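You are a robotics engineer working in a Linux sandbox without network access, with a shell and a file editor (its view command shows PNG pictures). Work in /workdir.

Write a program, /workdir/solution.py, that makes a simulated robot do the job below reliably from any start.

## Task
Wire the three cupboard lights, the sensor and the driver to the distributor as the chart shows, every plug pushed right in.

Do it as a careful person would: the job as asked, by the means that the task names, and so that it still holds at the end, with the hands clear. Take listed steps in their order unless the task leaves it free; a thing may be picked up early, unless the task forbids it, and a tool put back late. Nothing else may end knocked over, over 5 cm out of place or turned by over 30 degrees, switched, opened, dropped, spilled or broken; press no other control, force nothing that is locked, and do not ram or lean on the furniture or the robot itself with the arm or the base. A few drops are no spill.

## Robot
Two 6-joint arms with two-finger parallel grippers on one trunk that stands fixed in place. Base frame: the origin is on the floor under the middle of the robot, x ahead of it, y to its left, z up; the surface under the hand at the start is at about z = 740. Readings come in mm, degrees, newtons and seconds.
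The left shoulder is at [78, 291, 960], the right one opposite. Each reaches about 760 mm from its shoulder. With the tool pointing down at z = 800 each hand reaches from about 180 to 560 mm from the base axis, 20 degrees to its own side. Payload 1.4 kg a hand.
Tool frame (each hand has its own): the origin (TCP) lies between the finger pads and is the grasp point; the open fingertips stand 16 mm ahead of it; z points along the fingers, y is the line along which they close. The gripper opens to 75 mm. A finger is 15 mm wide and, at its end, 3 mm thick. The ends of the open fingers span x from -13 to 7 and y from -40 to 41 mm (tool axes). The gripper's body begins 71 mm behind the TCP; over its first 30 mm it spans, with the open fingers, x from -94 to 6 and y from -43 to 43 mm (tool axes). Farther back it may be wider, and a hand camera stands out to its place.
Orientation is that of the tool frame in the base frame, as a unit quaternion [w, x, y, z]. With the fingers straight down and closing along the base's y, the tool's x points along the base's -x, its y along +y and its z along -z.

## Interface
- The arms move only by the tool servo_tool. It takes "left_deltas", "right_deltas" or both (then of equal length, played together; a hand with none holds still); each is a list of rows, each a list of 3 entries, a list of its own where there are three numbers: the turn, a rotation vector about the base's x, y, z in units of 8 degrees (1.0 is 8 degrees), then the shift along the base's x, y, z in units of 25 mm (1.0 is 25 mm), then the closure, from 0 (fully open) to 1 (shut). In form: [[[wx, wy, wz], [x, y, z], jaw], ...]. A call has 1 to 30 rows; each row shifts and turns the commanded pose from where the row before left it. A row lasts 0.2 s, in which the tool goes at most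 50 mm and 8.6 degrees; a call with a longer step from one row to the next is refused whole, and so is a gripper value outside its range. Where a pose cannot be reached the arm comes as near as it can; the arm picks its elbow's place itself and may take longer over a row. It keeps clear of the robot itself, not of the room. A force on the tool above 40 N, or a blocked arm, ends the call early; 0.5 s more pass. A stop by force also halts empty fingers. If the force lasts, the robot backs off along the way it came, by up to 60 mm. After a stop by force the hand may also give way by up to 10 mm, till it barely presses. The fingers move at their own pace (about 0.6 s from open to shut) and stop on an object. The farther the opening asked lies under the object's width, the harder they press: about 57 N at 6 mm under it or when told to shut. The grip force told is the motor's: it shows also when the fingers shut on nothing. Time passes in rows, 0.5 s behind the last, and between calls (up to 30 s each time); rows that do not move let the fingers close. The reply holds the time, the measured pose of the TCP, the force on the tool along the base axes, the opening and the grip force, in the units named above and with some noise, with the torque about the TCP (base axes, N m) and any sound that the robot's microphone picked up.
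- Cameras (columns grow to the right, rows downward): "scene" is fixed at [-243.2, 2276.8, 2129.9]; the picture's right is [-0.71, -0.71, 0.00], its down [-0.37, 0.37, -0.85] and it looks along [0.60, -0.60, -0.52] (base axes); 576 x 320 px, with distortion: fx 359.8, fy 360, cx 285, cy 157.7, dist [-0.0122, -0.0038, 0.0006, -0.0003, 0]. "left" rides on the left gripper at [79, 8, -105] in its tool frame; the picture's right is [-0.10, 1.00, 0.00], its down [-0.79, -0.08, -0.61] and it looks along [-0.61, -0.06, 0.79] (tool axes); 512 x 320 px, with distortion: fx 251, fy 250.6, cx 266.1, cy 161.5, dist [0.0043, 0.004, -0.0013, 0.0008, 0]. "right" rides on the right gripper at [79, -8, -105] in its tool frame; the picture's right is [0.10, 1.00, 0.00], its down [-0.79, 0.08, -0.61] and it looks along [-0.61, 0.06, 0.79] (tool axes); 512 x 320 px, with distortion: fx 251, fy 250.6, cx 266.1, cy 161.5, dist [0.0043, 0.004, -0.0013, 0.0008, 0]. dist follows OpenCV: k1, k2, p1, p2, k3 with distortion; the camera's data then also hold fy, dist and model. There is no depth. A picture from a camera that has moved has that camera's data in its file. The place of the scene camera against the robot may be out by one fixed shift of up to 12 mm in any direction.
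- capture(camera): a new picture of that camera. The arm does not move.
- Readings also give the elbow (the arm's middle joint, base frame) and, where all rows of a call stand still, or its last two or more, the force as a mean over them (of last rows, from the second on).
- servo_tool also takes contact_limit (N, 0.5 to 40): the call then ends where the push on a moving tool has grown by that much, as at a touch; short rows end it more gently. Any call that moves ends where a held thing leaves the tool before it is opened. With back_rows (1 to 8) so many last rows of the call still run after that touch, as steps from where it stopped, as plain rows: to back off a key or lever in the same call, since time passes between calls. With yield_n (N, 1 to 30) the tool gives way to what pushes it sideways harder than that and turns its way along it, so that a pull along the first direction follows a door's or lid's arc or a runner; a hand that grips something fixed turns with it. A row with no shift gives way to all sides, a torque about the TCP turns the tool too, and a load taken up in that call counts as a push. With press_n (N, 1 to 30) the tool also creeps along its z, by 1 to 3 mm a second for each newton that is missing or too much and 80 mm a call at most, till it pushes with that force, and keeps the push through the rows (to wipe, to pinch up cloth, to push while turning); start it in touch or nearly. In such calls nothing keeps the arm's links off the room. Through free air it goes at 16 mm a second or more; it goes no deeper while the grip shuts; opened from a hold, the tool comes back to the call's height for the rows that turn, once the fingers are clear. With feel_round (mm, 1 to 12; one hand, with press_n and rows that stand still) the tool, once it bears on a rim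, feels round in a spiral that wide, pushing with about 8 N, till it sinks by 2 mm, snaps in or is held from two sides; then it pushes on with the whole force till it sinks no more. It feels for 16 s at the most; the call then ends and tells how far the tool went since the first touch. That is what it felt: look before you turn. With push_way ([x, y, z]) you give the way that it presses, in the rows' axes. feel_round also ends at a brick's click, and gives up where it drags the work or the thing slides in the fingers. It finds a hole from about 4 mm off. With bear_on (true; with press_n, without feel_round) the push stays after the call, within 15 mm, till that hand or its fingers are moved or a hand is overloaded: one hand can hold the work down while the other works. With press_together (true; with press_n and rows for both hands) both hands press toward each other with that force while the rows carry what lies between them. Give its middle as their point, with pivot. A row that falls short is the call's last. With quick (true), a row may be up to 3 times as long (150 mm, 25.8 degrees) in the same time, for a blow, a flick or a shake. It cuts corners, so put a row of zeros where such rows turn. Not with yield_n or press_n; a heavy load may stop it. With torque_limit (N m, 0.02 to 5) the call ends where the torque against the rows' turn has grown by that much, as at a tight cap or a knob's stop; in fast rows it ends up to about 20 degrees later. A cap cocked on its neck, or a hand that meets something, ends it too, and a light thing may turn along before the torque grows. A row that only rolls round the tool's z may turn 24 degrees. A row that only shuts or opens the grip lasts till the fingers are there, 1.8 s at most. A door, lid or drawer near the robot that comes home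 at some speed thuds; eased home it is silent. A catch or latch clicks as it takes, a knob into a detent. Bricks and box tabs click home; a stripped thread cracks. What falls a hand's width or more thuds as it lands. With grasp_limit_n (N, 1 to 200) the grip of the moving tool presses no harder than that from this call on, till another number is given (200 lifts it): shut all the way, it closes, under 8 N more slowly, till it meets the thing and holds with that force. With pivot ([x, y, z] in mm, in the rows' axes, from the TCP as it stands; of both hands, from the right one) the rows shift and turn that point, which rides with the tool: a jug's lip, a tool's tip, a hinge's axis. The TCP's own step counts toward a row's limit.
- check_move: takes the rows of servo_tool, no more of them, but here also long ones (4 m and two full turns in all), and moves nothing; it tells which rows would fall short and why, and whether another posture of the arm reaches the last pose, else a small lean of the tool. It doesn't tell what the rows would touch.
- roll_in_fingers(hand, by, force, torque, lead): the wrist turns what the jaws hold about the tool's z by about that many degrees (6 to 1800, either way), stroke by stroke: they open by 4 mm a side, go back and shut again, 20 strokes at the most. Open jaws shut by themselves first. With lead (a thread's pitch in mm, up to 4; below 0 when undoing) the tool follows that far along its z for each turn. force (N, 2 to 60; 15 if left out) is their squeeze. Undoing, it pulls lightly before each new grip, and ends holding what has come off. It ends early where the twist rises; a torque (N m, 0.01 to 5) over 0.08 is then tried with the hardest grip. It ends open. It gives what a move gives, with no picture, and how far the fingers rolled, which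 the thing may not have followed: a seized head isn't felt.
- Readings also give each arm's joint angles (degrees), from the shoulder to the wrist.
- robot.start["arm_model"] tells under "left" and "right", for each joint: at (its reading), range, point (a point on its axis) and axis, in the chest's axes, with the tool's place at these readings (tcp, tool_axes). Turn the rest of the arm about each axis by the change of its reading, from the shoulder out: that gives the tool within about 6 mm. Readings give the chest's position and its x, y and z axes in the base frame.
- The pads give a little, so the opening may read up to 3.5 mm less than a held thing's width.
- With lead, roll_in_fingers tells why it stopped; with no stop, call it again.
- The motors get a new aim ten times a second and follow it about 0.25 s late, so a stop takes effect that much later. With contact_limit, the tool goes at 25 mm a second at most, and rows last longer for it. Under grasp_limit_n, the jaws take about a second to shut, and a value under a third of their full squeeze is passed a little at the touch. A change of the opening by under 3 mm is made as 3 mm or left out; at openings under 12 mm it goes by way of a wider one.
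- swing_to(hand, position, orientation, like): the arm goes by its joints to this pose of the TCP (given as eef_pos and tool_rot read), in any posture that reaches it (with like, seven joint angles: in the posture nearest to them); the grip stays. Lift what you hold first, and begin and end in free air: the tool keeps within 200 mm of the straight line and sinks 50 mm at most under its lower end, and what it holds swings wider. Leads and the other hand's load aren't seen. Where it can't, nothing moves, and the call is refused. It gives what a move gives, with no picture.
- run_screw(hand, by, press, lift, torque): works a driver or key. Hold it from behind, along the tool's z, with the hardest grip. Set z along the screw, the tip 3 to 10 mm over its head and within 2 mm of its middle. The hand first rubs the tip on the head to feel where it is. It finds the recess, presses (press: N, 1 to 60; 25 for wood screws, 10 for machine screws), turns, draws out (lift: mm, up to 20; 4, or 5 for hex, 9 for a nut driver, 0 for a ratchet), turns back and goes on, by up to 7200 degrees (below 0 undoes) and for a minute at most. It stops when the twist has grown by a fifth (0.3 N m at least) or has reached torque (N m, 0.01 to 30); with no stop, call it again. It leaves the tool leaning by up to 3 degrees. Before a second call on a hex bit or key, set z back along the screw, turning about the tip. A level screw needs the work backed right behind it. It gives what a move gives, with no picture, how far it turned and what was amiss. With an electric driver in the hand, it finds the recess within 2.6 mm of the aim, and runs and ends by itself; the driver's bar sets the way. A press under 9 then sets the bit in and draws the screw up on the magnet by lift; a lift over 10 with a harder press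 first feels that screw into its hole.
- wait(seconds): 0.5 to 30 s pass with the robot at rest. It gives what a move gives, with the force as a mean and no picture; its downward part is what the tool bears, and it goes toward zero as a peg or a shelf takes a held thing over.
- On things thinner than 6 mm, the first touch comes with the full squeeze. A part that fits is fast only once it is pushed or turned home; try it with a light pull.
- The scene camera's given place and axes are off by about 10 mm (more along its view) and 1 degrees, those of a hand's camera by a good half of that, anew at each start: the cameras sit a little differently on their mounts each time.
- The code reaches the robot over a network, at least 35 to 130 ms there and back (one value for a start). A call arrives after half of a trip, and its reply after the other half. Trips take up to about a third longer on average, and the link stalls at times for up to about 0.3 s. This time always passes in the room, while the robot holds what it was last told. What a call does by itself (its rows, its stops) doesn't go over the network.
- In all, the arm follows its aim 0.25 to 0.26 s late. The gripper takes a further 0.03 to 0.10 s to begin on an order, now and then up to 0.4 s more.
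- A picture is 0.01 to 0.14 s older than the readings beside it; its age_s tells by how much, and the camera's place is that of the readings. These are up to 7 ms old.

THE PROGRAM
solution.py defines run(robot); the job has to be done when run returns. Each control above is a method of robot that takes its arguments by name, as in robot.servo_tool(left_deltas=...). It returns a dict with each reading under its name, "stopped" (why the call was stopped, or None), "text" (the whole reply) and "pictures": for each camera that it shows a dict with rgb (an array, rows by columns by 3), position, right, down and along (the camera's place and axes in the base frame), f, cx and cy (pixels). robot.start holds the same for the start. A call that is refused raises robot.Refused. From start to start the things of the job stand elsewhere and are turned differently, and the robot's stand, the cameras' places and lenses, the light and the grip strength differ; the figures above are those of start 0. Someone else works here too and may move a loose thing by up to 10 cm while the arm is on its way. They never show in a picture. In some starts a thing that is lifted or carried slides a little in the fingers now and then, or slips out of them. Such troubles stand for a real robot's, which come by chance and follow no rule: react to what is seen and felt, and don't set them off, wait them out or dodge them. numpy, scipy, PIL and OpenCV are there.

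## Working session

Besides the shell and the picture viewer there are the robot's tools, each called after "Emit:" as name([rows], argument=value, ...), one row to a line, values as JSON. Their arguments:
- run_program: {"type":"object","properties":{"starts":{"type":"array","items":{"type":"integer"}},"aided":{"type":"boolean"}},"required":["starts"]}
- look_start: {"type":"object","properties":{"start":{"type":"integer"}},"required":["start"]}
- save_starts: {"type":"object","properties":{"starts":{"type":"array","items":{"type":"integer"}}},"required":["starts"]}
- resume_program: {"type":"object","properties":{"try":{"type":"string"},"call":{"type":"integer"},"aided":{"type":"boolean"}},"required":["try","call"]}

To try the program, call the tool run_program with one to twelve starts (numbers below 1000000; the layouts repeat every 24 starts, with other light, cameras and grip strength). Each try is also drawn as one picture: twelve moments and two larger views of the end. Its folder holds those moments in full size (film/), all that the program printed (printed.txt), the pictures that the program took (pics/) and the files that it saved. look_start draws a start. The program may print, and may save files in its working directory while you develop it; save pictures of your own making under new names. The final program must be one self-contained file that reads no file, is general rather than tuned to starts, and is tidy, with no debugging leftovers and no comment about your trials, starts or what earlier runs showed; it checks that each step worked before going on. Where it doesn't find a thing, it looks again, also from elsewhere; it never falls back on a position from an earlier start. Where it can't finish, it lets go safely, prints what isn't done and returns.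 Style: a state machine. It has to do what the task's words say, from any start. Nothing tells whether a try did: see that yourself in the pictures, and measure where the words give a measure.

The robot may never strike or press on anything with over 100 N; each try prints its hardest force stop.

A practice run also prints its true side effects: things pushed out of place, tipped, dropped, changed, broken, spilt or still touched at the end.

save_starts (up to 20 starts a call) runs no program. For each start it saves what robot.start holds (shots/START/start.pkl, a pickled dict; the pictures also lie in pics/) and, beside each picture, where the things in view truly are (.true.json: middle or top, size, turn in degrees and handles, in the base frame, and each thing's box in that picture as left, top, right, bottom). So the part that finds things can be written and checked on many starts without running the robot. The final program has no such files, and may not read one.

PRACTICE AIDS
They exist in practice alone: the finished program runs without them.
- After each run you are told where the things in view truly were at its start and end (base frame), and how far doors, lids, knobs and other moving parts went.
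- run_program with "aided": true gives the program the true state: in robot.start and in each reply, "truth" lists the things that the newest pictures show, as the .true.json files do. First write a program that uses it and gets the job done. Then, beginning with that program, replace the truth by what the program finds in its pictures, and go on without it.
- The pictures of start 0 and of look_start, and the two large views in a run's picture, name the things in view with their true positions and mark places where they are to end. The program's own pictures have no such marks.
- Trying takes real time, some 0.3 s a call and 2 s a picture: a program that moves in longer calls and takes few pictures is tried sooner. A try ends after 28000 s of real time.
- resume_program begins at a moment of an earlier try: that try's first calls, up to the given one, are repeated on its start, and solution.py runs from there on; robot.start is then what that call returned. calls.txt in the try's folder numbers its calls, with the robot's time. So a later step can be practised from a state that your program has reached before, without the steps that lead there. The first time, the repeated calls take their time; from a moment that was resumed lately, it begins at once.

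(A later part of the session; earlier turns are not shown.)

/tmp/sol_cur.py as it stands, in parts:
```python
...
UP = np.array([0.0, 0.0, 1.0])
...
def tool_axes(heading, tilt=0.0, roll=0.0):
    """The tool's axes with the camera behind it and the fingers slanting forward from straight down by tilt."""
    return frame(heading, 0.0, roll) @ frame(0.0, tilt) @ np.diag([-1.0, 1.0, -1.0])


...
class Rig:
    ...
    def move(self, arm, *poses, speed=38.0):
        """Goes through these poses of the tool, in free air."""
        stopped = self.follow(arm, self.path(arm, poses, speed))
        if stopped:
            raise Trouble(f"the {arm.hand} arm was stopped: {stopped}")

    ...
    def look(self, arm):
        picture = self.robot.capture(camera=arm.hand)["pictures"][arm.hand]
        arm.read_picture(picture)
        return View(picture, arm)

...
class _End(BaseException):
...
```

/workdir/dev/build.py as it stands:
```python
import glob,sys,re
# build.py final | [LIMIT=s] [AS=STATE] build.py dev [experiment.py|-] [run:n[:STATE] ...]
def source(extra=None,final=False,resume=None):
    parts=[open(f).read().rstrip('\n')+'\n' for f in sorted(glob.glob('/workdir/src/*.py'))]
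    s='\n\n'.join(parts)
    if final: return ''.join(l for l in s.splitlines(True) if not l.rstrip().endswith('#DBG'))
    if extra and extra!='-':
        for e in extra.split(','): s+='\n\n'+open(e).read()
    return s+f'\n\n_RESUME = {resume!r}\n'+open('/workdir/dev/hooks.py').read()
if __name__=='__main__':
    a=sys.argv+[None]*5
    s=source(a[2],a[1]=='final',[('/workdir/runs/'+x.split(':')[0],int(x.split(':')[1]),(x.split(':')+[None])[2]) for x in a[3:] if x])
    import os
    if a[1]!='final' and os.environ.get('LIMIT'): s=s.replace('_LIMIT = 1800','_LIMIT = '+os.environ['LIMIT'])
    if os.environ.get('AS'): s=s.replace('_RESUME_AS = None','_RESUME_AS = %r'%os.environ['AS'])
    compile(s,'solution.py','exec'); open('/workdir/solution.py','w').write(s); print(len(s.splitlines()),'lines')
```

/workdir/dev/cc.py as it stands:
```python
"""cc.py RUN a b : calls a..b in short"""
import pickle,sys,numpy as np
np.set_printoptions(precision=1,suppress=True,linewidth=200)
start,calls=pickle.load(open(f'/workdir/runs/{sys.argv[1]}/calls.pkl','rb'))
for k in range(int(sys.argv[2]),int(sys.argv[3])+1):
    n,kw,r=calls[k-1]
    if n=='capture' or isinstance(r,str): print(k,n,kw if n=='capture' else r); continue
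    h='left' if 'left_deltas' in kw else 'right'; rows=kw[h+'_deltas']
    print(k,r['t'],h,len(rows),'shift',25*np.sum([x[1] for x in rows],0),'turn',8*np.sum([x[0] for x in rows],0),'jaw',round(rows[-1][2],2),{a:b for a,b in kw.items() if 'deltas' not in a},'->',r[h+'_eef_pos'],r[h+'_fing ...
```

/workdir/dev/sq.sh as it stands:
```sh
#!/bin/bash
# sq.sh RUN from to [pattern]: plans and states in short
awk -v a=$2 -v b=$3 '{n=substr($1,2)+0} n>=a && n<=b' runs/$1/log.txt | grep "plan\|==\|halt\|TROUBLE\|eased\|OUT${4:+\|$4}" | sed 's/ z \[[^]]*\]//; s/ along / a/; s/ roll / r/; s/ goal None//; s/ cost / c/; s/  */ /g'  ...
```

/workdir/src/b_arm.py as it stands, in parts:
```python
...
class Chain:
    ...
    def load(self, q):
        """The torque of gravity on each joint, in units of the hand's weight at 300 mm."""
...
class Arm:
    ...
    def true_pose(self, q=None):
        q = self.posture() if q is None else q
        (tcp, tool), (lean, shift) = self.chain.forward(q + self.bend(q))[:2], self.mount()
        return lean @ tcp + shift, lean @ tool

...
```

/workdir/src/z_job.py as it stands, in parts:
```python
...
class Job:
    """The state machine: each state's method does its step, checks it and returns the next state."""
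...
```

```bash
cd /workdir && cat src/h_plans.py src/j_wiring.py
```

```text
# ----------------------------------------------------------------------------------------------------------------
# Plans: how to take a plug, and where to lay it down first if no hand can bring it to its socket as it lies
# ----------------------------------------------------------------------------------------------------------------

OPEN_GAP = 22.0
STOWED, LAID = -45.0, -68.0  # how far ahead a plug may be put down
ARCH = -140.0  # the cable of a seated plug hangs over the table up to here
# Where the fingertips may take a plug: to do what, how far along it, how high over the table, how wide open, at what cost.
Hold = collections.namedtuple("Hold", "action along height gap cost")
BODY_HOLDS = (Hold("PICK", -3.0, 3.0, OPEN_GAP, 0.0), Hold("PICK", -7.0, 4.8, OPEN_GAP, 0.6), Hold("PICK", 2.0, 4.8, OPEN_GAP, 0.8))
ASLANT = Hold("PICK", -3.0, 3.0, 29.0, 2.0)  # the closing fingers turn a plug that lies at the edge of reach
END_TO_END = Hold("DRAW", 0.0, 4.9, 36.0, 4.5)  # pinches the corners of a plug that has no room at its sides
BY_THE_CABLE = Hold("TUG", 0.0, 0.7, 20.0, 4.5)
DRAW, TUGS = 32.0, (70.0, 105.0, 140.0)  # how far a plug is drawn out by its corners, and how far its cable is pulled
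TUG_LEANS = ((10, 0), (-10, 0), (30, 0), (42, 0), (25, -12), (25, 12))
CAMERA_BOX = np.array(list(itertools.product((63.0, 95.0), (-26.0, 26.0), (-121.0, -89.0))))


@functools.lru_cache(maxsize=None)
def hand_points(gap):
    """Points all over the fingers, the gripper's body and the camera, in the tool frame."""
    return np.array([a + part * (b - a) for piece in finger_slices(gap) + [CAMERA_BOX]
                     for a, b in itertools.combinations(piece, 2) for part in (0.0, 0.15, 0.35, 0.65, 1.0)])


def seat(board, colour, left, height=SOCKET_HEIGHT, out=0.0, lean=(0.0, 0.0)):
    """A plug with its pin in line with a socket, so far out of it, and leaning by a pitch and a roll."""
    axes = frame(board.heading, *lean)
    return Plug(colour, board.place(PIN[colour] - out, left, height) - (HALF_LENGTH + PIN[colour]) * axes[:, 0], axes)


class Grip:
    """A way to hold a plug: the pose of an arm's tool in the plug's frame."""

    def __init__(self, arm, tcp, tool, hold):
        self.arm, self.tcp, self.tool, self.hold = arm, tcp, tool, hold

    @classmethod
    def astride(cls, arm, tool, hold, side=0.0):
        """The grip with the fingertips on both sides of a lying plug."""
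        tips = np.array([(x, y * hold.gap, FINGERTIP[2]) for x in (FINGER[0][1], FINGER_BACK) for y in (-0.5, 0.5)]) @ tool.T
        return cls(arm, vec(hold.along, side, hold.height - HALF_WIDTH) - vec(tips.mean(0)[:2], tips[:, 2].min()), tool, hold)

    def closed(self, tcp, tool, plug):
        """The grip that comes of shutting the fingers in this pose, which centre and straighten the plug."""
        ahead = plug.axes[:, 0] @ tool * [1, 0, 1]
        ahead, side = ahead / norm(ahead), vec(0, np.sign(self.tool[1, 1]), 0)
        axes = np.array([ahead, side, np.cross(ahead, side)])
        return Grip(self.arm, axes @ ((tcp - plug.centre) @ tool * [1, 0, 1]), axes, self.hold)

    def tipped(self, pitch, shift):
        """The same grip on a plug that sits with its nose raised by pitch and its middle moved by shift."""
        spin = frame(0.0, pitch)
        return Grip(self.arm, (self.tcp - shift) @ spin, spin.T @ self.tool, self.hold)

    def likeness(self, other):
        """How much of this grip's failure is to be feared for another: from 0 to 1."""
        same_spot = (self.hold.action == other.hold.action) * math.exp(-abs(self.hold.along - other.hold.along) / 8.0)
        same_pose = self.arm is other.arm and np.trace(self.tool.T @ other.tool) > 2.8
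        return 0.7 * same_spot + 0.3 * same_pose

    def is_holding(self):
        """Whether the fingers stand as far apart as a plug is thick across its faces or its edges."""
        return 10.5 < self.arm.gap < 13.6 or 15.8 < self.arm.gap < 17.8

    def check(self):
        if not self.is_holding():
            raise Trouble("the plug has slipped out")

    def pose(self, plug):
        return plug.place(*self.tcp), plug.axes @ self.tool

    def point(self, along):
        """A point on the plug's axis in the tool frame."""
        return (vec(along, 0, 0) - self.tcp) @ self.tool

    def below(self, plug):
        """The plug in the hand as it would lie on the table straight below."""
        tcp, tool = self.arm.true_pose()
        return Plug(plug.colour, vec((tcp + tool @ self.point(0.0))[:2], TABLE + HALF_WIDTH),
                    frame(heading_of(tool @ self.tool[0])), plug.fit, plug.surety)


class Plan:
    """Take a plug with a grip, then lay it down as goal shows or, with no goal, plug it in with this lean."""

    def __init__(self, cost, grip, lean=(0.0, 0.0), goal=None):
        self.cost, self.grip, self.lean, self.goal = cost, grip, lean, goal

    def __bool__(self):
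        return bool(self.cost < math.inf)


def cheapest(plans):
    return min(plans, key=lambda plan: plan.cost, default=Plan(math.inf, None))


def distance(points, plug, below=0.0, cable=0.0):
    """How near these points come to a plug with so much of its cable, or to the space that reaches so far below."""
    along, left, up = ((points - plug.centre) @ plug.axes).T
    radius = np.interp(-along - HALF_LENGTH, (2.0, 3.0, TAIL), (HALF_WIDTH, 4.0, 3.0))
    return np.maximum.reduce([along - HALF_LENGTH - 2.0, -along - HALF_LENGTH - TAIL - cable, np.abs(left) - radius,
                              up - radius, -up - radius - below]).min()


class Planner:
    """Finds plans for one end's plug among the other plugs, loose and seated. It shuns the grips that have failed."""

    def __init__(self, arms, board, step, plug, loose, seated):
        self.arms, self.board, self.plug, self.loose, self.seated = arms, board, plug, loose, seated
        self.end, self.socket, self.side = step.end, step.socket, math.copysign(1.0, step.socket - step.other_socket)
        self.behind = plug.colour != RED and self.socket > DRIVER and board.local(plug.centre)[0] > -62.0
        self.handicap = self.cover(plug) + 3.5 * (not step.end.in_sight)

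    def cover(self, plug):
        """A cost for a lying plug that is under a seated one, or whose lead runs behind the driver's cable."""
        under = sum(np.interp(distance(plug.place(BODY[:, 0]), other, 35.0, 20.0), (8.0, 14.0), (6.0, 0.0)) for other in self.seated)
        return under + self.behind * np.interp(DRIVER - self.board.local(plug.centre)[1], (-35.0, -15.0, 80.0), (0.0, 8.0, 12.0))

    def risk(self, grip):
        failures = sum(failure.likeness(grip) for failure in self.end.failures)
        return grip.hold.cost + 3.5 * failures + self.handicap * (grip.hold.action != "TUG")

    def turn_needed(self, plug):
        """By how much a plug has to turn to face the board, the way round that leaves no loop in its cable."""
        overshoot = 110.0 if self.end.handled < 4 else 180.0
        return -self.side * ((self.side * (plug.heading - self.board.heading) + overshoot) % 360.0 - overshoot)

    def entries(self):
        return {hold: list(self.ways_in(hold)) for hold in BODY_HOLDS}

    def strain(self, grip, plug):
        """A cost for holding a plug in this pose; infinite where the arm or the room does not allow it."""
        tcp, tool = grip.pose(plug)
        local = hand_points(round(grip.hold.gap))
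        points = tcp + local @ tool.T
        margin = 0.04 * (FINGERTIP[2] - local[:, 2])
        loose, seated = [[other for other in plugs if norm(other.centre - tcp) < 150.0] for plugs in (self.loose, self.seated)]
        if (self.board.clearance(points) < margin).any() or any(distance(points, other, 35.0, 3.0) < 1.5 for other in seated):
            return math.inf
        crowding = sum(np.interp(distance(points, other), (0.0, 2.0, 5.0), (15.0, 2.5, 0.0)) for other in loose)
        crowding += sum(2.5 * (distance(points, other, 35.0, 20.0) < 1.0) for other in seated)
        return grip.arm.strain(tcp, tool) + crowding

    def way_in(self, grip, pitch=0.0):
        """The best roll with which a grip can push the plug, pitched by so much, into its socket."""
        best = cheapest([])
        for roll in (0, -12, 12, -24, 24, -36, 36):
            if best.cost > 1.2 + abs(roll) / 20.0:
                ends = [seat(self.board, self.plug.colour, self.socket, out=out, lean=(pitch, roll)) for out in (0.0, 35.0)]
                best = cheapest([best, Plan(max(self.strain(grip, end) for end in ends) + abs(roll) / 10.0, grip, (pitch, roll))])
        return best

    def ways_in(self, hold):
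        """The grips in which an arm can take the plug to its socket."""
        for arm, tilt in itertools.product(self.arms, (26, 18, 34, 10, 42)):
            plan = self.way_in(Grip.astride(arm, tool_axes(0.0, tilt), hold))
            if plan:
                yield Plan(plan.cost + abs(tilt - 27.0) / 20.0, plan.grip, plan.lean)

    def direct(self):
        """The best plan that takes the plug straight to the socket."""
        return cheapest(Plan(way.cost + self.risk(way.grip) + self.strain(way.grip, self.plug), way.grip, way.lean)
                        for hold in BODY_HOLDS for way in self.entries[hold] if abs(self.turn_needed(self.plug)) <= 180.0)

    def onward(self, goal):
        """What it will cost to take the plug to the socket once it lies in this pose."""
        ways = self.entries[BODY_HOLDS[0]] if abs(self.turn_needed(goal)) <= 180.0 else []
        return min((way.cost + self.strain(way.grip, goal) for way in ways), default=math.inf)

    def grips(self):
        """The grips that can lift the plug, whichever way round, as plans without a goal."""
        poses = [*itertools.product(BODY_HOLDS, (0, 180), (10, -10, 30, 42)), *itertools.product([ASLANT], (-25, 25), (41, 45))]
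        for (hold, spin, tilt), arm, roll in itertools.product(poses, self.arms, (0, -14, 14)):
            grip = Grip.astride(arm, tool_axes(spin, tilt, roll), hold)
            yield Plan(self.risk(grip) + abs(tilt - 10) / 30.0 + abs(roll) / 10.0 + self.strain(grip, self.plug), grip)

    def drawings(self):
        """The plans that pinch the plug end to end and draw it off sideways."""
        for arm, way, tilt in itertools.product(self.arms, (-1.0, 1.0), (40, 30, 48)):
            grip = Grip.astride(arm, tool_axes(90.0 * way, tilt), END_TO_END, -2.0 * way)
            goal = Plug(self.plug.colour, self.plug.place(0.0, -DRAW * way), self.plug.axes)
            if on_table(self.board.local(goal.centre), 22.0):
                strain = max(self.strain(grip, self.plug), arm.strain(*grip.pose(goal)))
                yield Plan(self.risk(grip) + abs(tilt - 40) / 20.0 + strain + self.cover(goal), grip, goal=goal)

    def tugs(self, scan, other, taut):
        """The plans that take the cable where it is clearly seen and pull the plug out by it."""
        board, plug = self.board, self.plug
        stage = board.place(-100.0, self.socket, plug.centre[2])
        for spot in scan.cable(plug) if self.end.in_sight or plug.colour != WHITE else []:
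            length, pulls = norm(spot.centre - plug.centre), []
            for pull in (span * level(angle) for span in TUGS for angle in range(0, 360, 30)):
                way = spot.centre + pull - plug.centre
                gain = norm(way) - length
                slack = CABLE[plug.colour] - length - norm(spot.centre + pull - other.centre) if taut else math.inf
                if on_table(board.local(spot.centre + pull), 25.0) and slack > 0.0 and gain > 25.0:
                    goal = Plug(plug.colour, plug.centre + gain * way / norm(way), plug.axes)
                    pulls.append((norm(goal.centre - stage) / 150.0 + (norm(pull) - 0.7 * gain) / 100.0 + self.cover(goal), pull))
            if not pulls or not 32.0 < length < 190.0:
                continue
            cost, pull = min(pulls, key=lambda each: each[0])
            cost += length / 150.0 + 1.0 - spot.fit + self.cover(spot)
            cost += 8.0 * scan.clutter(spot.place(*np.meshgrid(np.arange(-15.0, 16.0, 3.0), (-13, -10, -7, 7, 10, 13))))
            for arm, spin, (tilt, roll) in itertools.product(self.arms, (0, 180), TUG_LEANS):
                tcp, tool = Grip.astride(arm, tool_axes(spin, tilt, roll), BY_THE_CABLE).pose(spot)
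                grip = Grip(arm, (tcp - plug.centre) @ plug.axes, plug.axes.T @ tool, BY_THE_CABLE._replace(along=-length))
                goal = Plug(plug.colour, plug.centre + pull, plug.axes)
                strain = max(self.strain(grip, plug), arm.strain(*grip.pose(goal)))
                yield Plan(self.risk(grip) + cost + abs(roll) / 15.0 + strain, grip, goal=goal)

    def places(self, scan, anchor, taut, arches, stow):
        """Poses to lay the plug down in, each with a cost for the cable's bend, its pull and what lies there.

        The arches are the sockets of other leads. To stow the plug is to lay it close before its own socket.
        """
        board, plug = self.board, self.plug
        footprint = np.meshgrid(np.arange(-24.0, 30.0, 3.0), np.arange(-18.0, 19.0, 3.0))
        needed = self.turn_needed(plug)
        for angle in [0.0, *np.copysign(np.arange(20.0, abs(needed) + 10.0 if abs(needed) <= 180.0 else 120.0, 15.0), needed)]:
            chord = 110.0 * np.sinc(angle / 360.0)
            natural = plug.centre - 110.0 * level(plug.heading) + chord * level(plug.heading + angle / 2)
            middle = board.place(STOWED - 1.0, self.socket, plug.centre[2]) if stow else natural
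            bend = abs(needed - angle) / 40.0 if stow else abs(angle) / 60.0
            for shift in itertools.product(np.arange(-7, 8) * (10.0 if stow else 20.0), repeat=2):
                goal = Plug(plug.colour, middle + board.axes @ vec(shift, 0.0), frame(plug.heading + angle))
                local = board.local(goal.centre)
                stretch = -math.inf if anchor is None else norm(goal.place(-HALF_LENGTH - TAIL - 25.0) - anchor) + 25.0
                stretch -= CABLE[plug.colour]
                if local[0] < (STOWED if stow else LAID) and on_table(local, 40.0) and not (taut and stretch > -25.0):
                    covered = (local[0] > ARCH) * sum(max(60.0 - abs(local[1] - left), 0.0) for left in arches) / 8.0
                    yield (norm(shift) / 35.0 + bend + covered + max(stretch, 0.0) / 60.0
                           + 40.0 * scan.clutter(goal.place(*footprint))
                           + 5.0 * any(norm(other.centre - goal.centre) < 40.0 for other in self.loose)), goal

    def detour(self, plans, places):
        """A plan that lays the plug where it can go on to its socket, or else on the way to such a place."""
        plans = sorted(filter(None, plans), key=lambda plan: plan.cost)
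        plans = [plan for arm, way in itertools.product(self.arms, (-1, 1)) for plan in
                 [each for each in plans if each.grip.arm is arm and way * each.grip.tool[1, 1] > 0][:3]]
        closed = [plan.grip.closed(*plan.grip.pose(self.plug), self.plug) for plan in plans]

        def carry(cost, goal):
            return cheapest(Plan(cost + plan.cost + self.strain(grip, goal), plan.grip, goal=goal)
                            for plan, grip in zip(plans, closed))

        best, least = cheapest([]), cheapest(plans).cost
        places = sorted(places, key=lambda place: place[0])
        for cost, goal in places:
            if cost + least >= best.cost - 1.0:
                break
            plan = carry(cost, goal)
            if plan.cost < best.cost:
                spring = math.copysign(5.0 + abs(wrap(goal.heading - self.plug.heading)) / 6.0, -self.turn_needed(goal))
                plan.cost += max(self.onward(Plug(goal.colour, goal.centre, frame(goal.heading + angle))) for angle in (0.0, spring))
                best = cheapest([best, plan])
        if best:
            return best
        stage = self.board.place(-110.0, self.socket)
        places = [(0.3 * cost + norm(goal.centre - stage) / 40.0 + abs(self.turn_needed(goal)) / 20.0, goal)
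                  for cost, goal in places if norm(goal.centre - self.plug.centre) > 30.0]
        return next(filter(None, (carry(*place) for place in sorted(places, key=lambda place: place[0]))), best)
# ----------------------------------------------------------------------------------------------------------------
# The wiring: which plugs belong to one lead, and which socket each of them is to go to
# ----------------------------------------------------------------------------------------------------------------

LEAST_FIT = {WHITE: 0.8, BLACK: 0.55, RED: 0.95}
# One piece of the work: an end, the socket that it goes to, and the same for its lead's other end (None at the driver).
Step = collections.namedtuple("Step", "end socket other other_socket")


class End:
    """One end of a lead: its plug as last seen, or the socket that it sits in."""

    def __init__(self, colour):
        self.colour, self.plug, self.socket, self.step = colour, None, None, None
        self.in_sight = self.snapped = False
        self.handled, self.misses, self.reseats, self.failures = 0, 0, 0, []

    def see(self, plug):
        """Takes a new sighting of the plug, weighing its direction against the one that was known."""
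        if self.plug and norm(self.plug.centre - plug.centre) < 30.0:
            plug.surety += 0.6 * self.plug.surety * (plug.axes[:, 0] @ self.plug.axes[:, 0])
        self.plug, self.in_sight = plug if plug.surety >= 0 else plug.reversed(), True


def pairings(items):
    """All ways to split the items into pairs."""
    if not items:
        yield []
    for k in range(1, len(items)):
        for rest in pairings(items[1:k] + items[k + 1:]):
            yield [(items[0], items[k])] + rest


class Wiring:
    """What is known of the five leads."""

    def __init__(self, board, chart):
        self.board = board
        self.circuits = sorted(((TERMINALS[chart[lamp]], lamp) for lamp in LAMPS), reverse=True)
        self.ends = [End(colour) for colour in [WHITE] * 6 + [BLACK] * 2 + [RED]]
        self.misfit = np.full((6, 6), 0.5 * WORST_MISFIT)

    def loose(self, colour=None):
        return [end for end in self.ends if end.socket is None and colour in (None, end.colour)]

    def seated(self):
        return [end for end in self.ends if end.socket is not None]

    def unseat(self, end):
        print(f"A {end.colour} plug has come out of its socket.")
        note("OUT", end.socket)  #DBG
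        end.plug, end.socket = Plug(end.colour, self.board.place(-60.0, end.socket, TABLE), np.eye(3)), None
        end.snapped, end.reseats = False, 0

    def may_be_seated(self, plug):
        """Whether what looks like a plug on the table is where a seated one of its colour shows from above."""
        ahead, left = self.board.local(plug.centre)[:2]
        return any(end.colour == plug.colour and ahead > -28.0 and abs(left - end.socket) < 18.0 for end in self.seated())

    def update(self, scan, is_empty):
        """Recognises the loose plugs in a new scan and follows the white cables between them.

        One plug too many on the table may have been pulled out: is_empty looks at the socket that an end was put in.
        """
        for colour in COLOURS:
            found = [plug for plug in scan.plugs(colour) if plug.fit > LEAST_FIT[colour] * (1.0 + self.may_be_seated(plug))]
            for end in self.seated():
                if end.colour == colour and len(found) > len(self.loose(colour)):
                    if scan.tail(seat(self.board, colour, end.socket)) < 0.0 and is_empty(end):
                        self.unseat(end)
            ends = self.loose(colour)
            note("scan", colour, len(ends), [(self.board.local(p.centre)[:2].round().tolist(), round(p.heading), round(float(p.fit), 1), round(float(p.surety), 1)) for p in found[:len(ends) + 1]])  #DBG
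            found = found[:len(ends)]
            moved = [[math.sqrt(norm(end.plug.centre - plug.centre) + 0.5 * min(abs(wrap(end.plug.heading - plug.heading)), 60.0))
                      if end.plug else 9.0 for plug in found] for end in ends]
            for end in ends:
                end.in_sight = False
            for row, column in zip(*optimize.linear_sum_assignment(np.reshape(moved, (len(ends), len(found))))):
                ends[row].see(found[column])
        seen = [k for k, end in enumerate(self.ends[:6]) if end.socket is None and end.in_sight]
        if len(seen) > 1:
            misfits = scan.misfits([self.ends[k].plug for k in seen])
            traced = misfits.min(1) < 0.6 * WORST_MISFIT
            self.misfit[np.ix_(seen, seen)] += 0.5 * (traced | traced[:, None]) * (misfits - self.misfit[np.ix_(seen, seen)])

    def where(self, end):
        """Where an end is, as (ahead, left)."""
        if end.socket is not None:
            return vec(0.0, end.socket)
        return self.board.local(end.plug.centre)[:2] if end.plug else vec(TABLE_FRONT, 0.0)

    def share_out(self, leads, circuits):
        """Gives each circuit a lead, as a step for each of its ends; empty if the seated ends do not allow it.

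        The leads that lie nearer to the board get the earlier circuits, so that none ends under those wired before it.
        """
        options = []
        for order, flips in itertools.product(itertools.permutations(leads), itertools.product((1, -1), repeat=len(leads))):
            shares = [[Step(lead[::flip][k], circuit[k], lead[::flip][1 - k], circuit[1 - k]) for k in (0, 1)]
                      for lead, flip, circuit in zip(order, flips, circuits)]
            if all(step.end.socket in (None, step.socket) for share in shares for step in share):
                options.append((sum(rank * self.where(step.end)[0] + (self.where(step.end)[1] - step.socket) ** 2 / 5000.0
                                    for rank, share in enumerate(shares) for step in share), shares))
        return min(options, key=lambda option: option[0], default=(math.inf, []))[1]

    def steps(self):
        """The steps that are left, in their order, and by how much the white plugs' pairing beats the next best.

        The lights' terminals go first, from the left, and then the lights, from the right: so no lead has to be
        carried over one that lies on it. The sensor follows, and the driver is last.
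        """
        options = []
        for pairs in pairings(list(range(6))):
            shares = self.share_out([[self.ends[k] for k in pair] for pair in pairs], self.circuits)
            if shares:
                options.append((sum(self.misfit[pair] for pair in pairs), shares))
        (cost, lights), (next_cost, _), *_ = sorted(options + [(math.inf, [])], key=lambda option: option[0])
        terminals, lamps = zip(*lights)
        steps = [*terminals, *sorted(lamps, key=lambda step: step.socket),
                 *self.share_out([self.ends[6:8]], [(TERMINALS["S"], SENSOR)])[0],
                 Step(self.ends[8], TERMINALS["IN"], None, DRIVER)]
        return [step for step in steps if step.end.socket is None], next_cost - cost

    def is_in_the_way(self, step, first):
        """Whether a step's plug would be covered or shut out from its socket by the cable of the first step."""
        ahead, left = self.where(step.end)
        if step.end in (first.end, first.other) or not step.end.in_sight or step.end.handled > 1:
            return False
        if step.end.colour == WHITE:
            return ahead > ARCH and abs(left - first.socket) < 40.0
        enclosed = (step.socket - first.socket) * (step.socket - first.other_socket) < 0
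        return enclosed and (left - first.socket) * np.sign(step.socket - first.socket) < 35.0
```

```bash
cd /workdir && python3 dev/cc.py 033_start218 608 632 | cut -c1-260; ls runs/033_start218 runs/033_start218/film; python3 - <<'E'
import pickle
start,calls=pickle.load(open('/workdir/runs/033_start218/calls.pkl','rb'))
print(calls[609][2]['text'])
E
```

```text
608 1008.1 left 3 shift [0. 0. 0.] turn [0. 0. 0.] jaw 0.71 {} -> [469.5, 12.4, 785.0] 22.0 [-0.7, 0.5, 1.1] [ 37.7  51.7   0.   75.   35.4 107.   37.9]  
609 1009.7 left 5 shift [ 8.2 -0.  51.3] turn [-0.7 -1.9  0.1] jaw 0.71 {} -> [476.3, 11.8, 821.8] 22.0 [1.4, -2.5, -2.2] [ 37.4  48.9   0.   71.7  40.4 107.3  37.8]  
610 1012.1 left 10 shift [-70.9 272.1  23.1] turn [-0.4 31.   1.5] jaw 1.0 {} -> [442.1, 116.1, 849.7] 0.0 [-5.4, -3.2, -0.4] [17.9 36.9  0.  87.1 44.4 74.  17.3] stopped in row 10 (left hand): the force on the tool passed its limit at 47 N (the reading 
611 1013.4 left 3 shift [0. 0. 0.] turn [0. 0. 0.] jaw 0.71 {} -> [438.2, 99.1, 851.3] 22.0 [-0.3, 0.9, 0.6] [19.4 37.1  0.  87.1 43.5 72.  17.8]  
612 1015.6 left 8 shift [-21.3 191.    2.5] turn [20.4 13.2 14.5] jaw 1.0 {} -> [416.6, 288.7, 850.0] 0.0 [-4.9, 0.2, -0.3] [ 0.1 38.2  0.  84.6 62.5 89.7 12.6]  
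613 capture {'camera': 'left'}
614 1017.3 left 5 shift [-110.8   15.4    6.7] turn [ 2.  -1.6  0.5] jaw 1.0 {} -> [307.2, 304.3, 854.3] 0.0 [2.8, -0.4, 1.3] [ -1.7  15.3   0.  118.   51.3  92.   11.5]  
615 capture {'camera': 'left'}
616 1019.3 left 7 shift [   3.5 -206.1   -2.7] turn [ 1.4 -0.4  0.2] jaw 1.0 {} -> [309.5, 102.8, 853.2] 0.0 [-2.4, 2.7, -0.1] [ 33.   26.6   0.  101.9  56.3  90.9  46.2]  
617 capture {'camera': 'left'}
618 1021.0 left 5 shift [115.6   2.9  -0.9] turn [ 0.1 -0.  -0.3] jaw 1.0 {} -> [423.3, 101.0, 853.7] 0.0 [-4.7, 2.6, 0.0] [25.4 48.9  0.  64.6 71.2 91.3 38.7]  
619 capture {'camera': 'left'}
620 1024.3 left 13 shift [-210.3  320.1  150.6] turn [-2.9  1.3 20.6] jaw 1.0 {} -> [214.9, 420.6, 1000.9] 0.0 [-2.3, -3.4, -2.4] [-35.3  -2.5   0.  103.4  84.   92.6  -1.6]  
621 1027.5 right 13 shift [ 195.2  329.7 -158.8] turn [ 0.5  0.1 39.8] jaw 1.0 {} -> [419.5, -96.3, 846.9] 0.0 [-4.8, -2.0, -0.2] [27.6 48.6  0.  66.5 67.4 89.9 18. ]  
622 capture {'camera': 'right'}
623 1029.2 right 5 shift [-113.    -2.9    3.2] turn [-0.3 -1.5 -0.5] jaw 1.0 {} -> [305.7, -98.0, 844.9] 0.0 [4.2, 2.9, -1.0] [ 36.   27.1   0.  102.9  52.3  90.1  26.2]  
624 capture {'camera': 'right'}
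625 1031.4 right 8 shift [  -3.2 -208.7   -1.6] turn [0.3 1.3 0.3] jaw 1.0 {} -> [302.5, -302.9, 844.6] 0.0 [3.1, 1.8, 0.0] [  1.4  13.8   0.  122.   46.8  90.8  -8.5]  
626 capture {'camera': 'right'}
627 1033.1 right 5 shift [115.5  -0.1  -2.5] turn [-0.  1.  0.] jaw 1.0 {} -> [416.5, -303.1, 844.4] 0.0 [-2.6, 0.3, -0.5] [ 1.  36.4  0.  88.4 58.1 90.8 -9. ]  
628 capture {'camera': 'right'}
629 1037.5 right 9 shift [-195.1 -118.6  160.1] turn [ -1.2  -0.8 -39.4] jaw 0.71 {} -> [223.8, -421.5, 998.1] 22.0 [0.2, 1.6, -0.9] [-34.4  -2.4   0.  103.6  82.   91.4  -4.8]  
630 1040.5 left 12 shift [ 246.4 -254.3 -173.9] turn [ 6.9 -4.4 13.3] jaw 0.71 {} -> [459.7, 169.7, 831.6] 22.0 [-3.8, 2.6, -0.9] [14.4 46.3  0.  73.4 63.3 94.  61.5]  
631 capture {'camera': 'left'}
632 1042.3 left 4 shift [-11.7   5.8   0.2] turn [ 10.3 -12.3  -1. ] jaw 0.71 {} -> [449.4, 175.5, 824.4] 22.0 [4.1, -1.2, -0.7] [ 19.4  37.    0.   90.4  48.7 107.5  65.4]  
runs/033_start218:
calls.pkl
calls.txt
film
film.png
log.txt
pics
printed.txt
snaps.pkl
solution.py
views.pkl

runs/033_start218/film:
00_0s.png
01_40s.png
02_93s.png
03_137s.png
04_192s.png
05_296s.png
06_414s.png
07_636s.png
08_754s.png
09_884s.png
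10_1094s.png
11_1221s.png
t: 1012.1
left_eef_pos: [442.1, 116.1, 849.7]
left_tool_rot: [0.054, 0.018, 0.985, -0.162]
left_ft_force: [-5.4, -3.2, -0.4]
left_ft_torque: [0.38, 0.02, -0.14]
left_finger_gap: 0.0
left_grasp_force: 44.1
left_joint angles: [17.9, 36.9, 0.0, 87.1, 44.4, 74.0, 17.3]
left_elbow: [230.1, 246.1, 1171.0]
right_eef_pos: [223.8, -423.3, 1002.4]
right_tool_rot: [-0.023, 0.254, 0.967, -0.006]
right_ft_force: [0.6, -0.4, 0.9]
right_ft_torque: [0.01, 0.01, -0.02]
right_finger_gap: 22.0
right_grasp_force: 0.1
right_joint angles: [-34.7, -2.9, 0.0, 102.9, 82.3, 91.5, -5.2]
right_elbow: [66.1, -303.0, 1224.1]
left joints allow a turn about the tool's z of: [140.0, -100.0]
chest position: [-0.0, -0.0, 959.8]
chest axes: [[1.0, 0.0007, 0.0], [-0.0007, 1.0, 0.0003], [0.0, -0.0003, 1.0]]
stops so far: 1, the hardest at 47 N
stopped in row 10 (left hand): the force on the tool passed its limit at 47 N (the readings are from after the stop); the commanded pose is now the measured one
```

```bash
cd /workdir && grep -n capture runs/033_start218/calls.txt | awk -F'[: ]+' '$2>560 && $2<632' | head -20; G=0.7 python3 dev/pic.py 033_start218 1.2 3 570-619
```

```text
562:562 936.2 s capture
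574:574 955.7 s capture
576:576 957.2 s capture
578:578 960.6 s capture
589:589 979.1 s capture
591:591 980.8 s capture
593:593 984.1 s capture
613:613 1015.7 s capture
615:615 1017.3 s capture
617:617 1019.4 s capture
619:619 1021.1 s capture
622:622 1027.6 s capture
624:624 1029.2 s capture
626:626 1031.5 s capture
628:628 1033.2 s capture
631:631 1040.6 s capture
```

View /workdir/view/a.png

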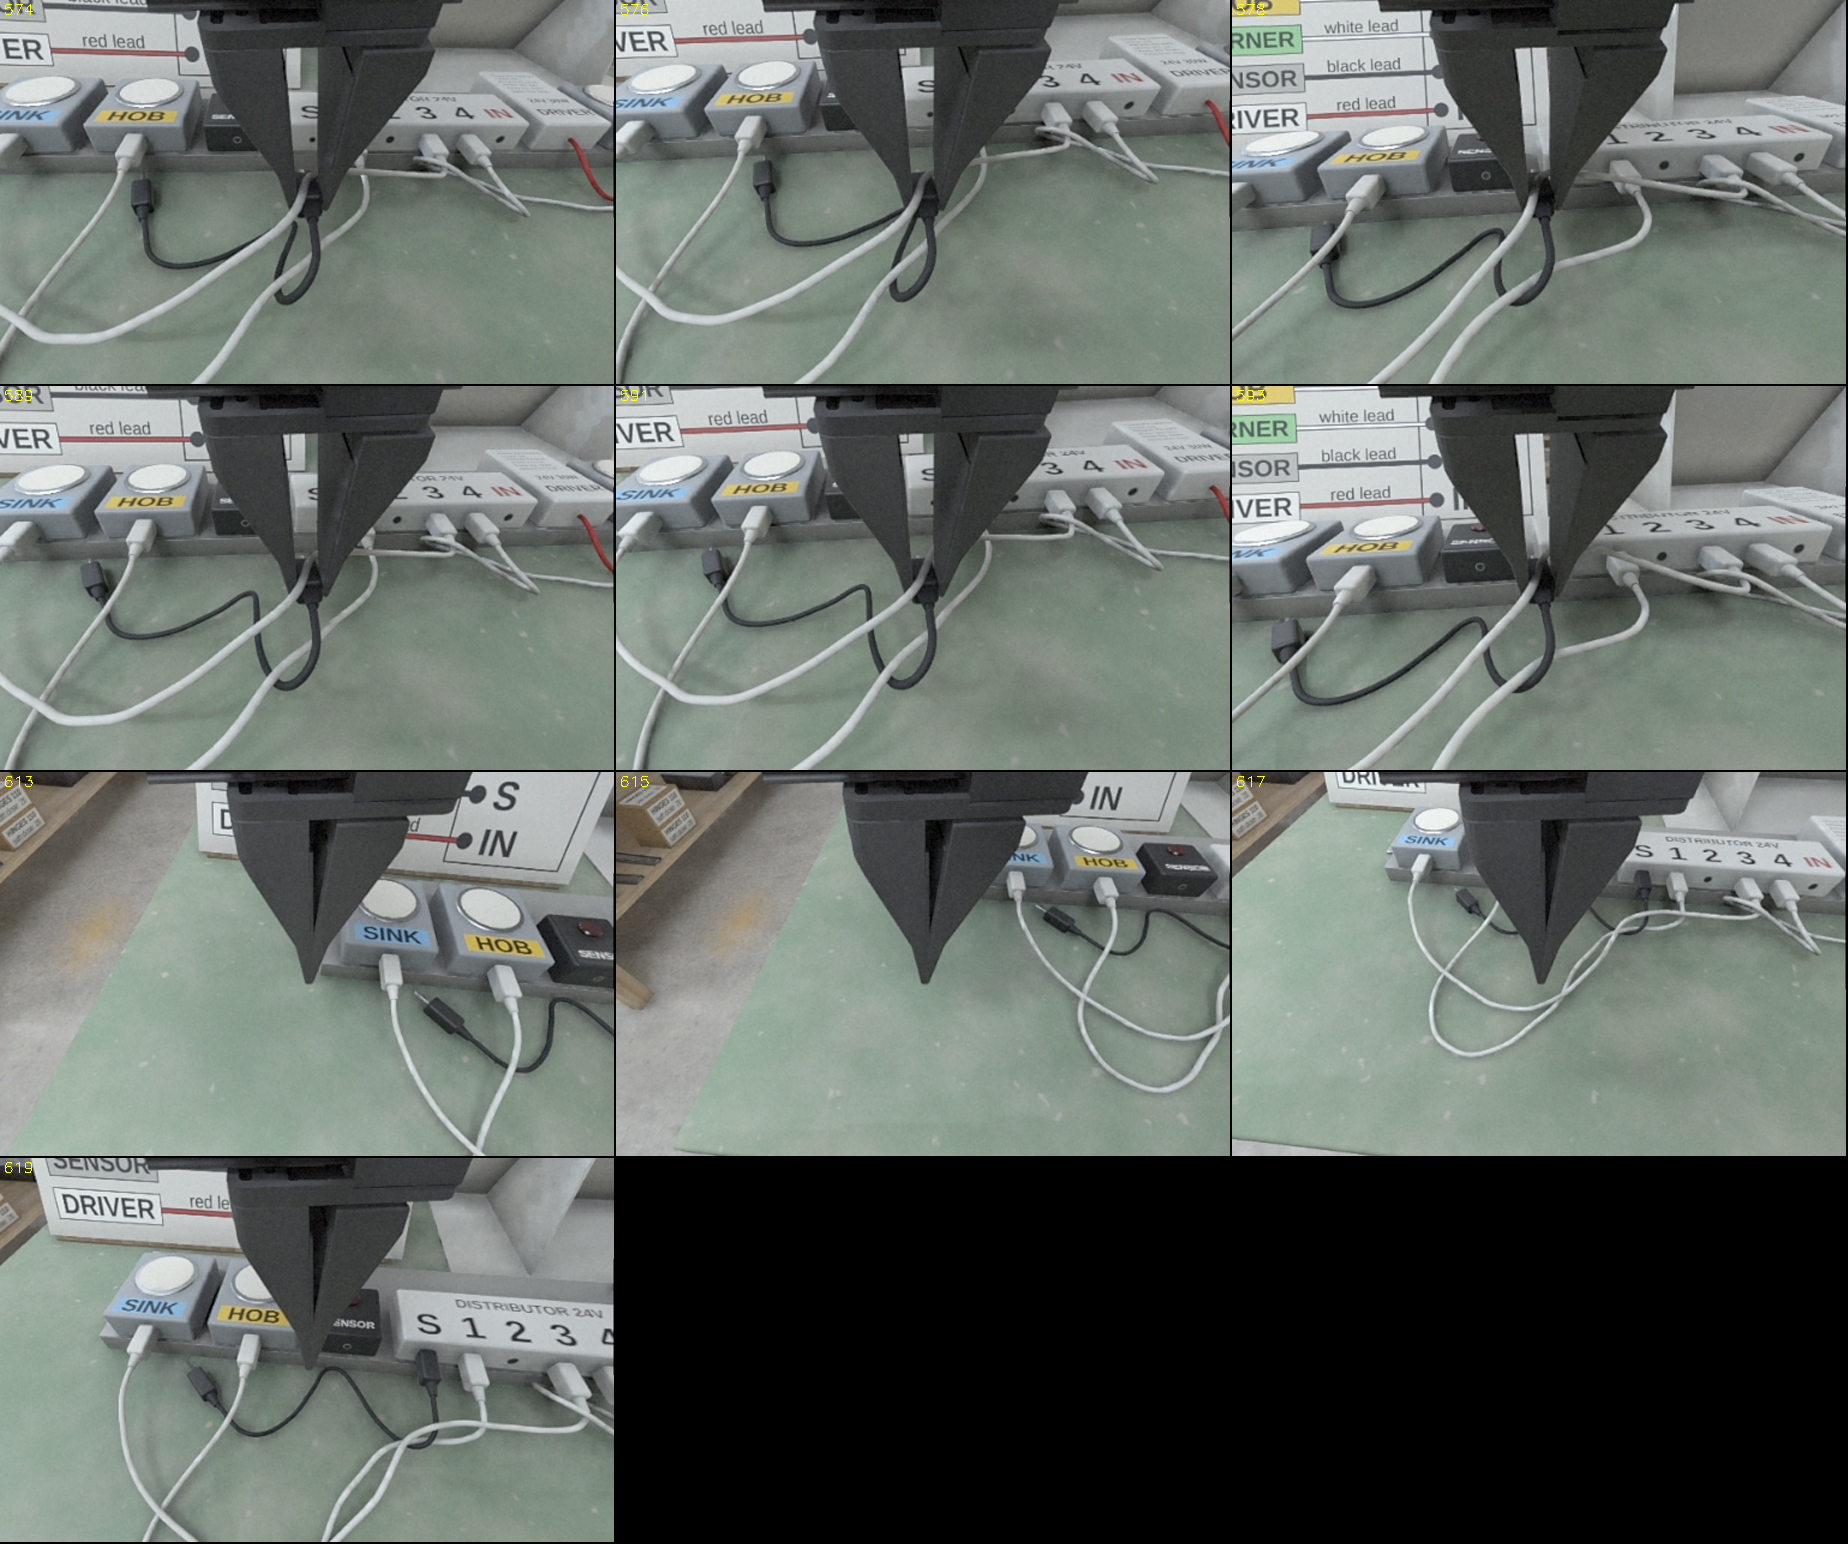

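```bash
cd /workdir && sed -n 80,140p dev/hooks.py; ls dev; dev/sq.sh 032_start212 700 2000 | tail -20; tail -5 runs/032_start212/printed.txt
```

```text
                _CALLS.append((n, k, c))
            _T[0] = r.get("t", _T[0])
            if r.get("stopped"): note("  stopped:", r["stopped"][:110])
            return r
        return f
import weakref as _wr, resource as _rs
_VIEWS = _wr.WeakValueDictionary(); _JOB = []; _OLD = {}; _META = {}
def _meta(v): return dict({n: x for n, x in v.__dict__.items() if n not in ("rgb", "log", "_open", "arm")}, hand=v.arm.hand)
def _view_del(v):
    if _META is not None and v.__dict__.get("call") and "arm" in v.__dict__: _META[v.call] = _meta(v)
View.__del__ = _view_del
_vi = View.__init__
def _view_init(self, *a):
    _vi(self, *a); self.call = len(_CALLS); _VIEWS[len(_CALLS)] = self
View.__init__ = _view_init
_ji = Job.__init__
def _job_init(self, *a):
    _JOB.append(self); _ji(self, *a)
Job.__init__ = _job_init
def _dump_views(path):
    job = _JOB[0]
    _pk.dump(dict(board=job.board and (job.board.origin, job.board.heading), arms={a.hand: dict(model=a.model, eye=a.eye, hand_margin=a.hand_margin) for a in job.arms},
                  views=dict(sorted({**_META, **{k: _meta(v) for k, v in list(_VIEWS.items()) if k}}.items()))), open(path, "wb"))
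_run = run
def run(robot):
    np.set_printoptions(precision=2, suppress=True, linewidth=220)
    global _RESUME
    def apart(r):
        c = _pk.load(open(f"{r[0]}/calls.pkl", "rb"))[1][r[1] - 1][2]
        d = robot.start
        if "t" in c: return sum(norm(vec(c[h + "_eef_pos"]) - d[h + "_eef_pos"]) for h in HANDS) if "t" in d else 1e9
        return min([norm(vec(p["position"]) - d["pictures"][h]["position"]) for h, p in c["pictures"].items() if h in d.get("pictures", {})] + [1e9])
    _RESUME = min(_RESUME, key=apart) if _RESUME and robot.start.get("t", 1) > 0 else None
    rec = _Rec(robot, _RESUME)
    try:
        if _RESUME:
            job, name = _thaw(rec, *_RESUME); job.run(State[_RESUME_AS or name])
        else:
            _run(rec)
    except _End:
        note("TIME LIMIT"); print("dev time limit")
    except Exception:
        note(_tb.format_exc()); print(_tb.format_exc()[-600:])
    note("cpu", _tm.process_time(), "peak MB", _rs.getrusage(_rs.RUSAGE_SELF).ru_maxrss // 1024); _dump_views("views.pkl"); _pk.dump(_SNAPS, open("snaps.pkl", "wb"))
    _pk.dump((dict(rec.start), _CALLS), open("calls.pkl", "wb")); open("log.txt", "w").write("\n".join(_LOG) + "\n")
D0.pkl
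D11.pkl
D13.pkl
D14.pkl
D16.pkl
D2.pkl
D20.pkl
D4.pkl
D5.pkl
D6.pkl
D8.pkl
D9.pkl
IHALL.pkl
IH_016_start24.pkl
IH_016_start26.pkl
IH_016_start29.pkl
IH_017_start49.pkl
IH_017_start52.pkl
IH_017_start53.pkl
IH_017_start54.pkl
IH_017_start56.pkl
IH_017_start57.pkl
IH_017_start60.pkl
IH_017_start61.pkl
IH_019_start72.pkl
IH_019_start73.pkl
IH_019_start75.pkl
IH_019_start76.pkl
IH_019_start77.pkl
IH_019_start78.pkl
IH_019_start79.pkl
IH_019_start80.pkl
IH_019_start81.pkl
IH_019_start82.pkl
IH_019_start84.pkl
IH_019_start85.pkl
an1.py
an2.py
an3.py
build.py
cache.py
cal1.py
cc.py
cl.py
digits.pkl
dry.py
ed.py
exp2.py
exp3.py
exp4.py
exp5.py
exp6.py
exp6a.py
exp7.py
exp8.py
exp_body.py
exp_ring.py
explib.py
fing.py
geo.py
geo2.py
hooks.py
ih.py
ih10.py
ih11.py
ih12.py
ih13.py
ih2.py
ih3.py
ih4.py
ih5.py
ih6.py
ih7.py
ih8.py
ih9.py
ihx.py
inhand.pkl
kin.py
lag.py
lag2.py
lag3.py
ld.py
lg.sh
lr.py
mksnaps.py
norun.py
ortho.py
ortho2.py
pic.py
pose0.pkl
pose1.pkl
pose27.pkl
pu.py
reach.py
redo.py
rp.py
sfm.py
sfm2.py
sfm3.py
sfm4.py
sfm5.py
sq.sh
t1.py
t10.py
t11.py
t12.py
t13.py
t14.py
t15.py
t16.py
t17.py
t18.py
t19.py
t2.py
t20.py
t21.py
t22.py
t23.py
t24.py
t25.py
t26.py
t27.py
t3.py
t30.py
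t31.py
t32.py
t33.py
t34.py
t35.py
t36.py
t37.py
t38.py
t39.py
t4.py
t40.py
t41.py
t42.py
t43.py
t44.py
t45.py
t46.py
t47.py
t48.py
t5.py
t50.py
t51.py
t52.py
t53.py
t6.py
t7.py
t8.py
t9.py
tips.py
truth.py
up.py
x_jam.py
[714 1142s] eased [ 3.71 -0.52 -3.57] [-0.8 -0.1 1.7] 11.9  > VERIFY > RESEAT
[742 1198s] eased [ 0.88 -0.19 0.5 ] [-3.9 -1.6 0.1] 11.9 snap > VERIFY > FINISH
Could not pick up the plug: something lies under the fingers.
Could not pick up the plug: something lies under the fingers.
Done: all nine plugs are in.
```

```bash
cd /workdir && cat > dev/x_hook.py <<'E'
def _x(self):
    rig, arm = self.rig, self.arms[0]
    rig.look(arm)
    at, rot = arm.true_pose()
    rig.move(arm, (at + 30 * UP, rot), speed=14.0); rig.look(arm)
    rig.move(arm, (at + 60 * UP, rot), speed=14.0); rig.look(arm)
    rig.move(arm, (at + 60 * UP, tool_axes(0, 0)), speed=14.0); rig.look(arm)
    rig.move(arm, (at + 60 * UP + [-50, 0, 0], tool_axes(0, 0)), speed=14.0); rig.look(arm)
    rig.move(arm, (at + 30 * UP + [-50, 100, 0], tool_axes(0, 0)), speed=20.0); rig.look(arm)
    rig.move(arm, (at + 30 * UP + [-50, 200, 0], tool_axes(0, 0)), speed=20.0); rig.look(arm)
    raise _End()
Job.scan = _x
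E
python3 dev/build.py dev dev/x_hook.py 033_start218:609:SCAN
```

```text
2409 lines
```

Emit:
resume_program(try="033_start218", call=609)

```text
start 218: the program ran to its end; ended at 1039 s after 37 calls; force stops 0; side effects: none; picture: runs/034_start218/film.png
truly, at the start (base frame, mm): white lead middle [349.0, 94.0, 742.0]; white plug middle [393.0, 324.0, 746.0], turned -95.0 degrees; white plug middle [307.0, -138.0, 746.0], turned 74.0 degrees; white lead middle [364.0, 30.0, 743.0]; white plug middle [342.0, 264.0, 746.0], turned -79.0 degrees; white plug middle [360.0, -204.0, 746.0], turned 56.0 degrees; white lead middle [416.0, 101.0, 742.0]; white plug middle [458.0, 333.0, 746.0], turned -138.0 degrees; white plug middle [373.0, -132.0, 746.0], turned 86.0 degrees; black lead middle [441.0, 27.0, 744.0]; black plug middle [390.0, 170.0, 747.0], turned -65.0 degrees; black plug middle [471.0, -124.0, 746.0], turned -180.0 degrees; red lead middle [434.0, -286.0, 747.0]; red plug middle [350.0, -299.0, 746.0], turned 65.0 degrees; manifold leaflet middle [709.0, -260.0, 873.0], turned 90.0 degrees
truly, at the end (base frame, mm): white lead middle [411.0, 76.0, 762.0]; white lead middle [439.0, -160.0, 755.0]; white plug middle [467.0, -120.0, 771.0], turned 91.0 degrees; white plug middle [468.0, -295.0, 771.0], turned 32.0 degrees; white lead middle [370.0, 101.0, 753.0]; red lead middle [450.0, -276.0, 764.0]; red plug middle [379.0, -290.0, 750.0], turned -29.0 degrees; blue rag middle [38.0, -729.0, 843.0], its own corners [[142.0, -609.0, 843.0], [-75.0, -623.0, 844.0], [-63.0, -842.0, 843.0], [155.0, -829.0, 844.0]], 100% lying open
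Could not find the loose plugs: the left hand cannot reach [482.0, -1.0, 887.0].
Could not find the loose plugs: the left hand cannot reach [483.0, -2.0, 948.0].
Could not find the loose plugs: the left hand cannot reach [486.0, -2.0, 1011.0].
Could not find the loose plugs: the left hand cannot reach [486.0, -2.0, 1017.0].
Could not find the loose plugs: the left hand cannot reach [486.0, -2.0, 1017.0].
Could not find the loose plugs: the left hand cannot reach [486.0, -2.0, 1017.0].
Could not find the loose plugs: the left hand cannot reach [486.0, -2.0, 1017.0].
Could not find the loose plugs: the left hand cannot reach [486.0, -2.0, 1017.0].
Could not find the loose plugs: the left hand cannot reach [486.0, -2.0, 1017.0].
Could not find the loose plugs: the left hand cannot reach [486.0, -2.0, 1017.0].
Could not find the loose plugs: the left hand cannot reach [486.0, -2.0, 1017.0].
Could not find the loose plugs: the left hand cannot reach [486.0, -2.0, 1017.0].
Could not find the loose plugs: the left hand cannot reach [486.0, -2.0, 1017.0].
Not done: these plugs are not right in: black, red.
```

```bash
cd /workdir && python3 dev/cc.py 034_start218 609 620 | cut -c1-200; G=0.7 python3 dev/pic.py 034_start218 1.0 3 610-620
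```

```text
609 1009.7 left 5 shift [ 8.2 -0.  51.3] turn [-0.7 -1.9  0.1] jaw 0.71 {} -> [476.3, 11.8, 821.8] 22.0 [1.4, -2.5, -2.2] [ 37.4  48.9   0.   71.7  40.4 107.3  37.8]  
610 capture {'camera': 'left'}
611 1011.8 left 4 shift [-2.7 -2.7 29.7] turn [ 0.1 -0.1 -0.6] jaw 0.71 {} -> [474.5, 11.0, 851.1] 22.0 [1.9, -1.7, -3.1] [ 37.6  47.2   0.   67.7  46.5 107.3  37.7]  
612 capture {'camera': 'left'}
613 1013.2 left 4 shift [ 1.7  3.  30. ] turn [-0.1 -0.   0.4] jaw 0.71 {} -> [478.0, 10.8, 883.5] 22.0 [-1.6, 1.6, -2.7] [ 37.4  45.8   0.   63.   51.8 107.5  37.7]  
614 capture {'camera': 'left'}
615 1014.5 left 3 shift [0. 0. 0.] turn [0. 0. 0.] jaw 0.71 {} -> [478.1, 10.8, 883.5] 22.0 [-0.1, 0.4, -1.4] [ 37.4  45.8   0.   63.   51.8 107.6  37.7]  
616 capture {'camera': 'left'}
617 1016.0 left 4 shift [-1.6 -3.4 29.6] turn [ 0.2 -0.2 -0.5] jaw 0.71 {} -> [478.3, 9.2, 912.8] 22.0 [-1.0, 1.7, -2.0] [ 37.6  45.6   0.   56.8  58.  107.5  37.6]  
618 capture {'camera': 'left'}
619 1017.5 left 4 shift [ 1.7  4.  20.3] turn [0.8 0.8 0.7] jaw 0.71 {} -> [480.1, 11.6, 945.0] 22.0 [-4.9, 4.1, -2.8] [ 37.4  46.5   0.   47.9  65.9 108.   37.6]  
620 capture {'camera': 'left'}
```

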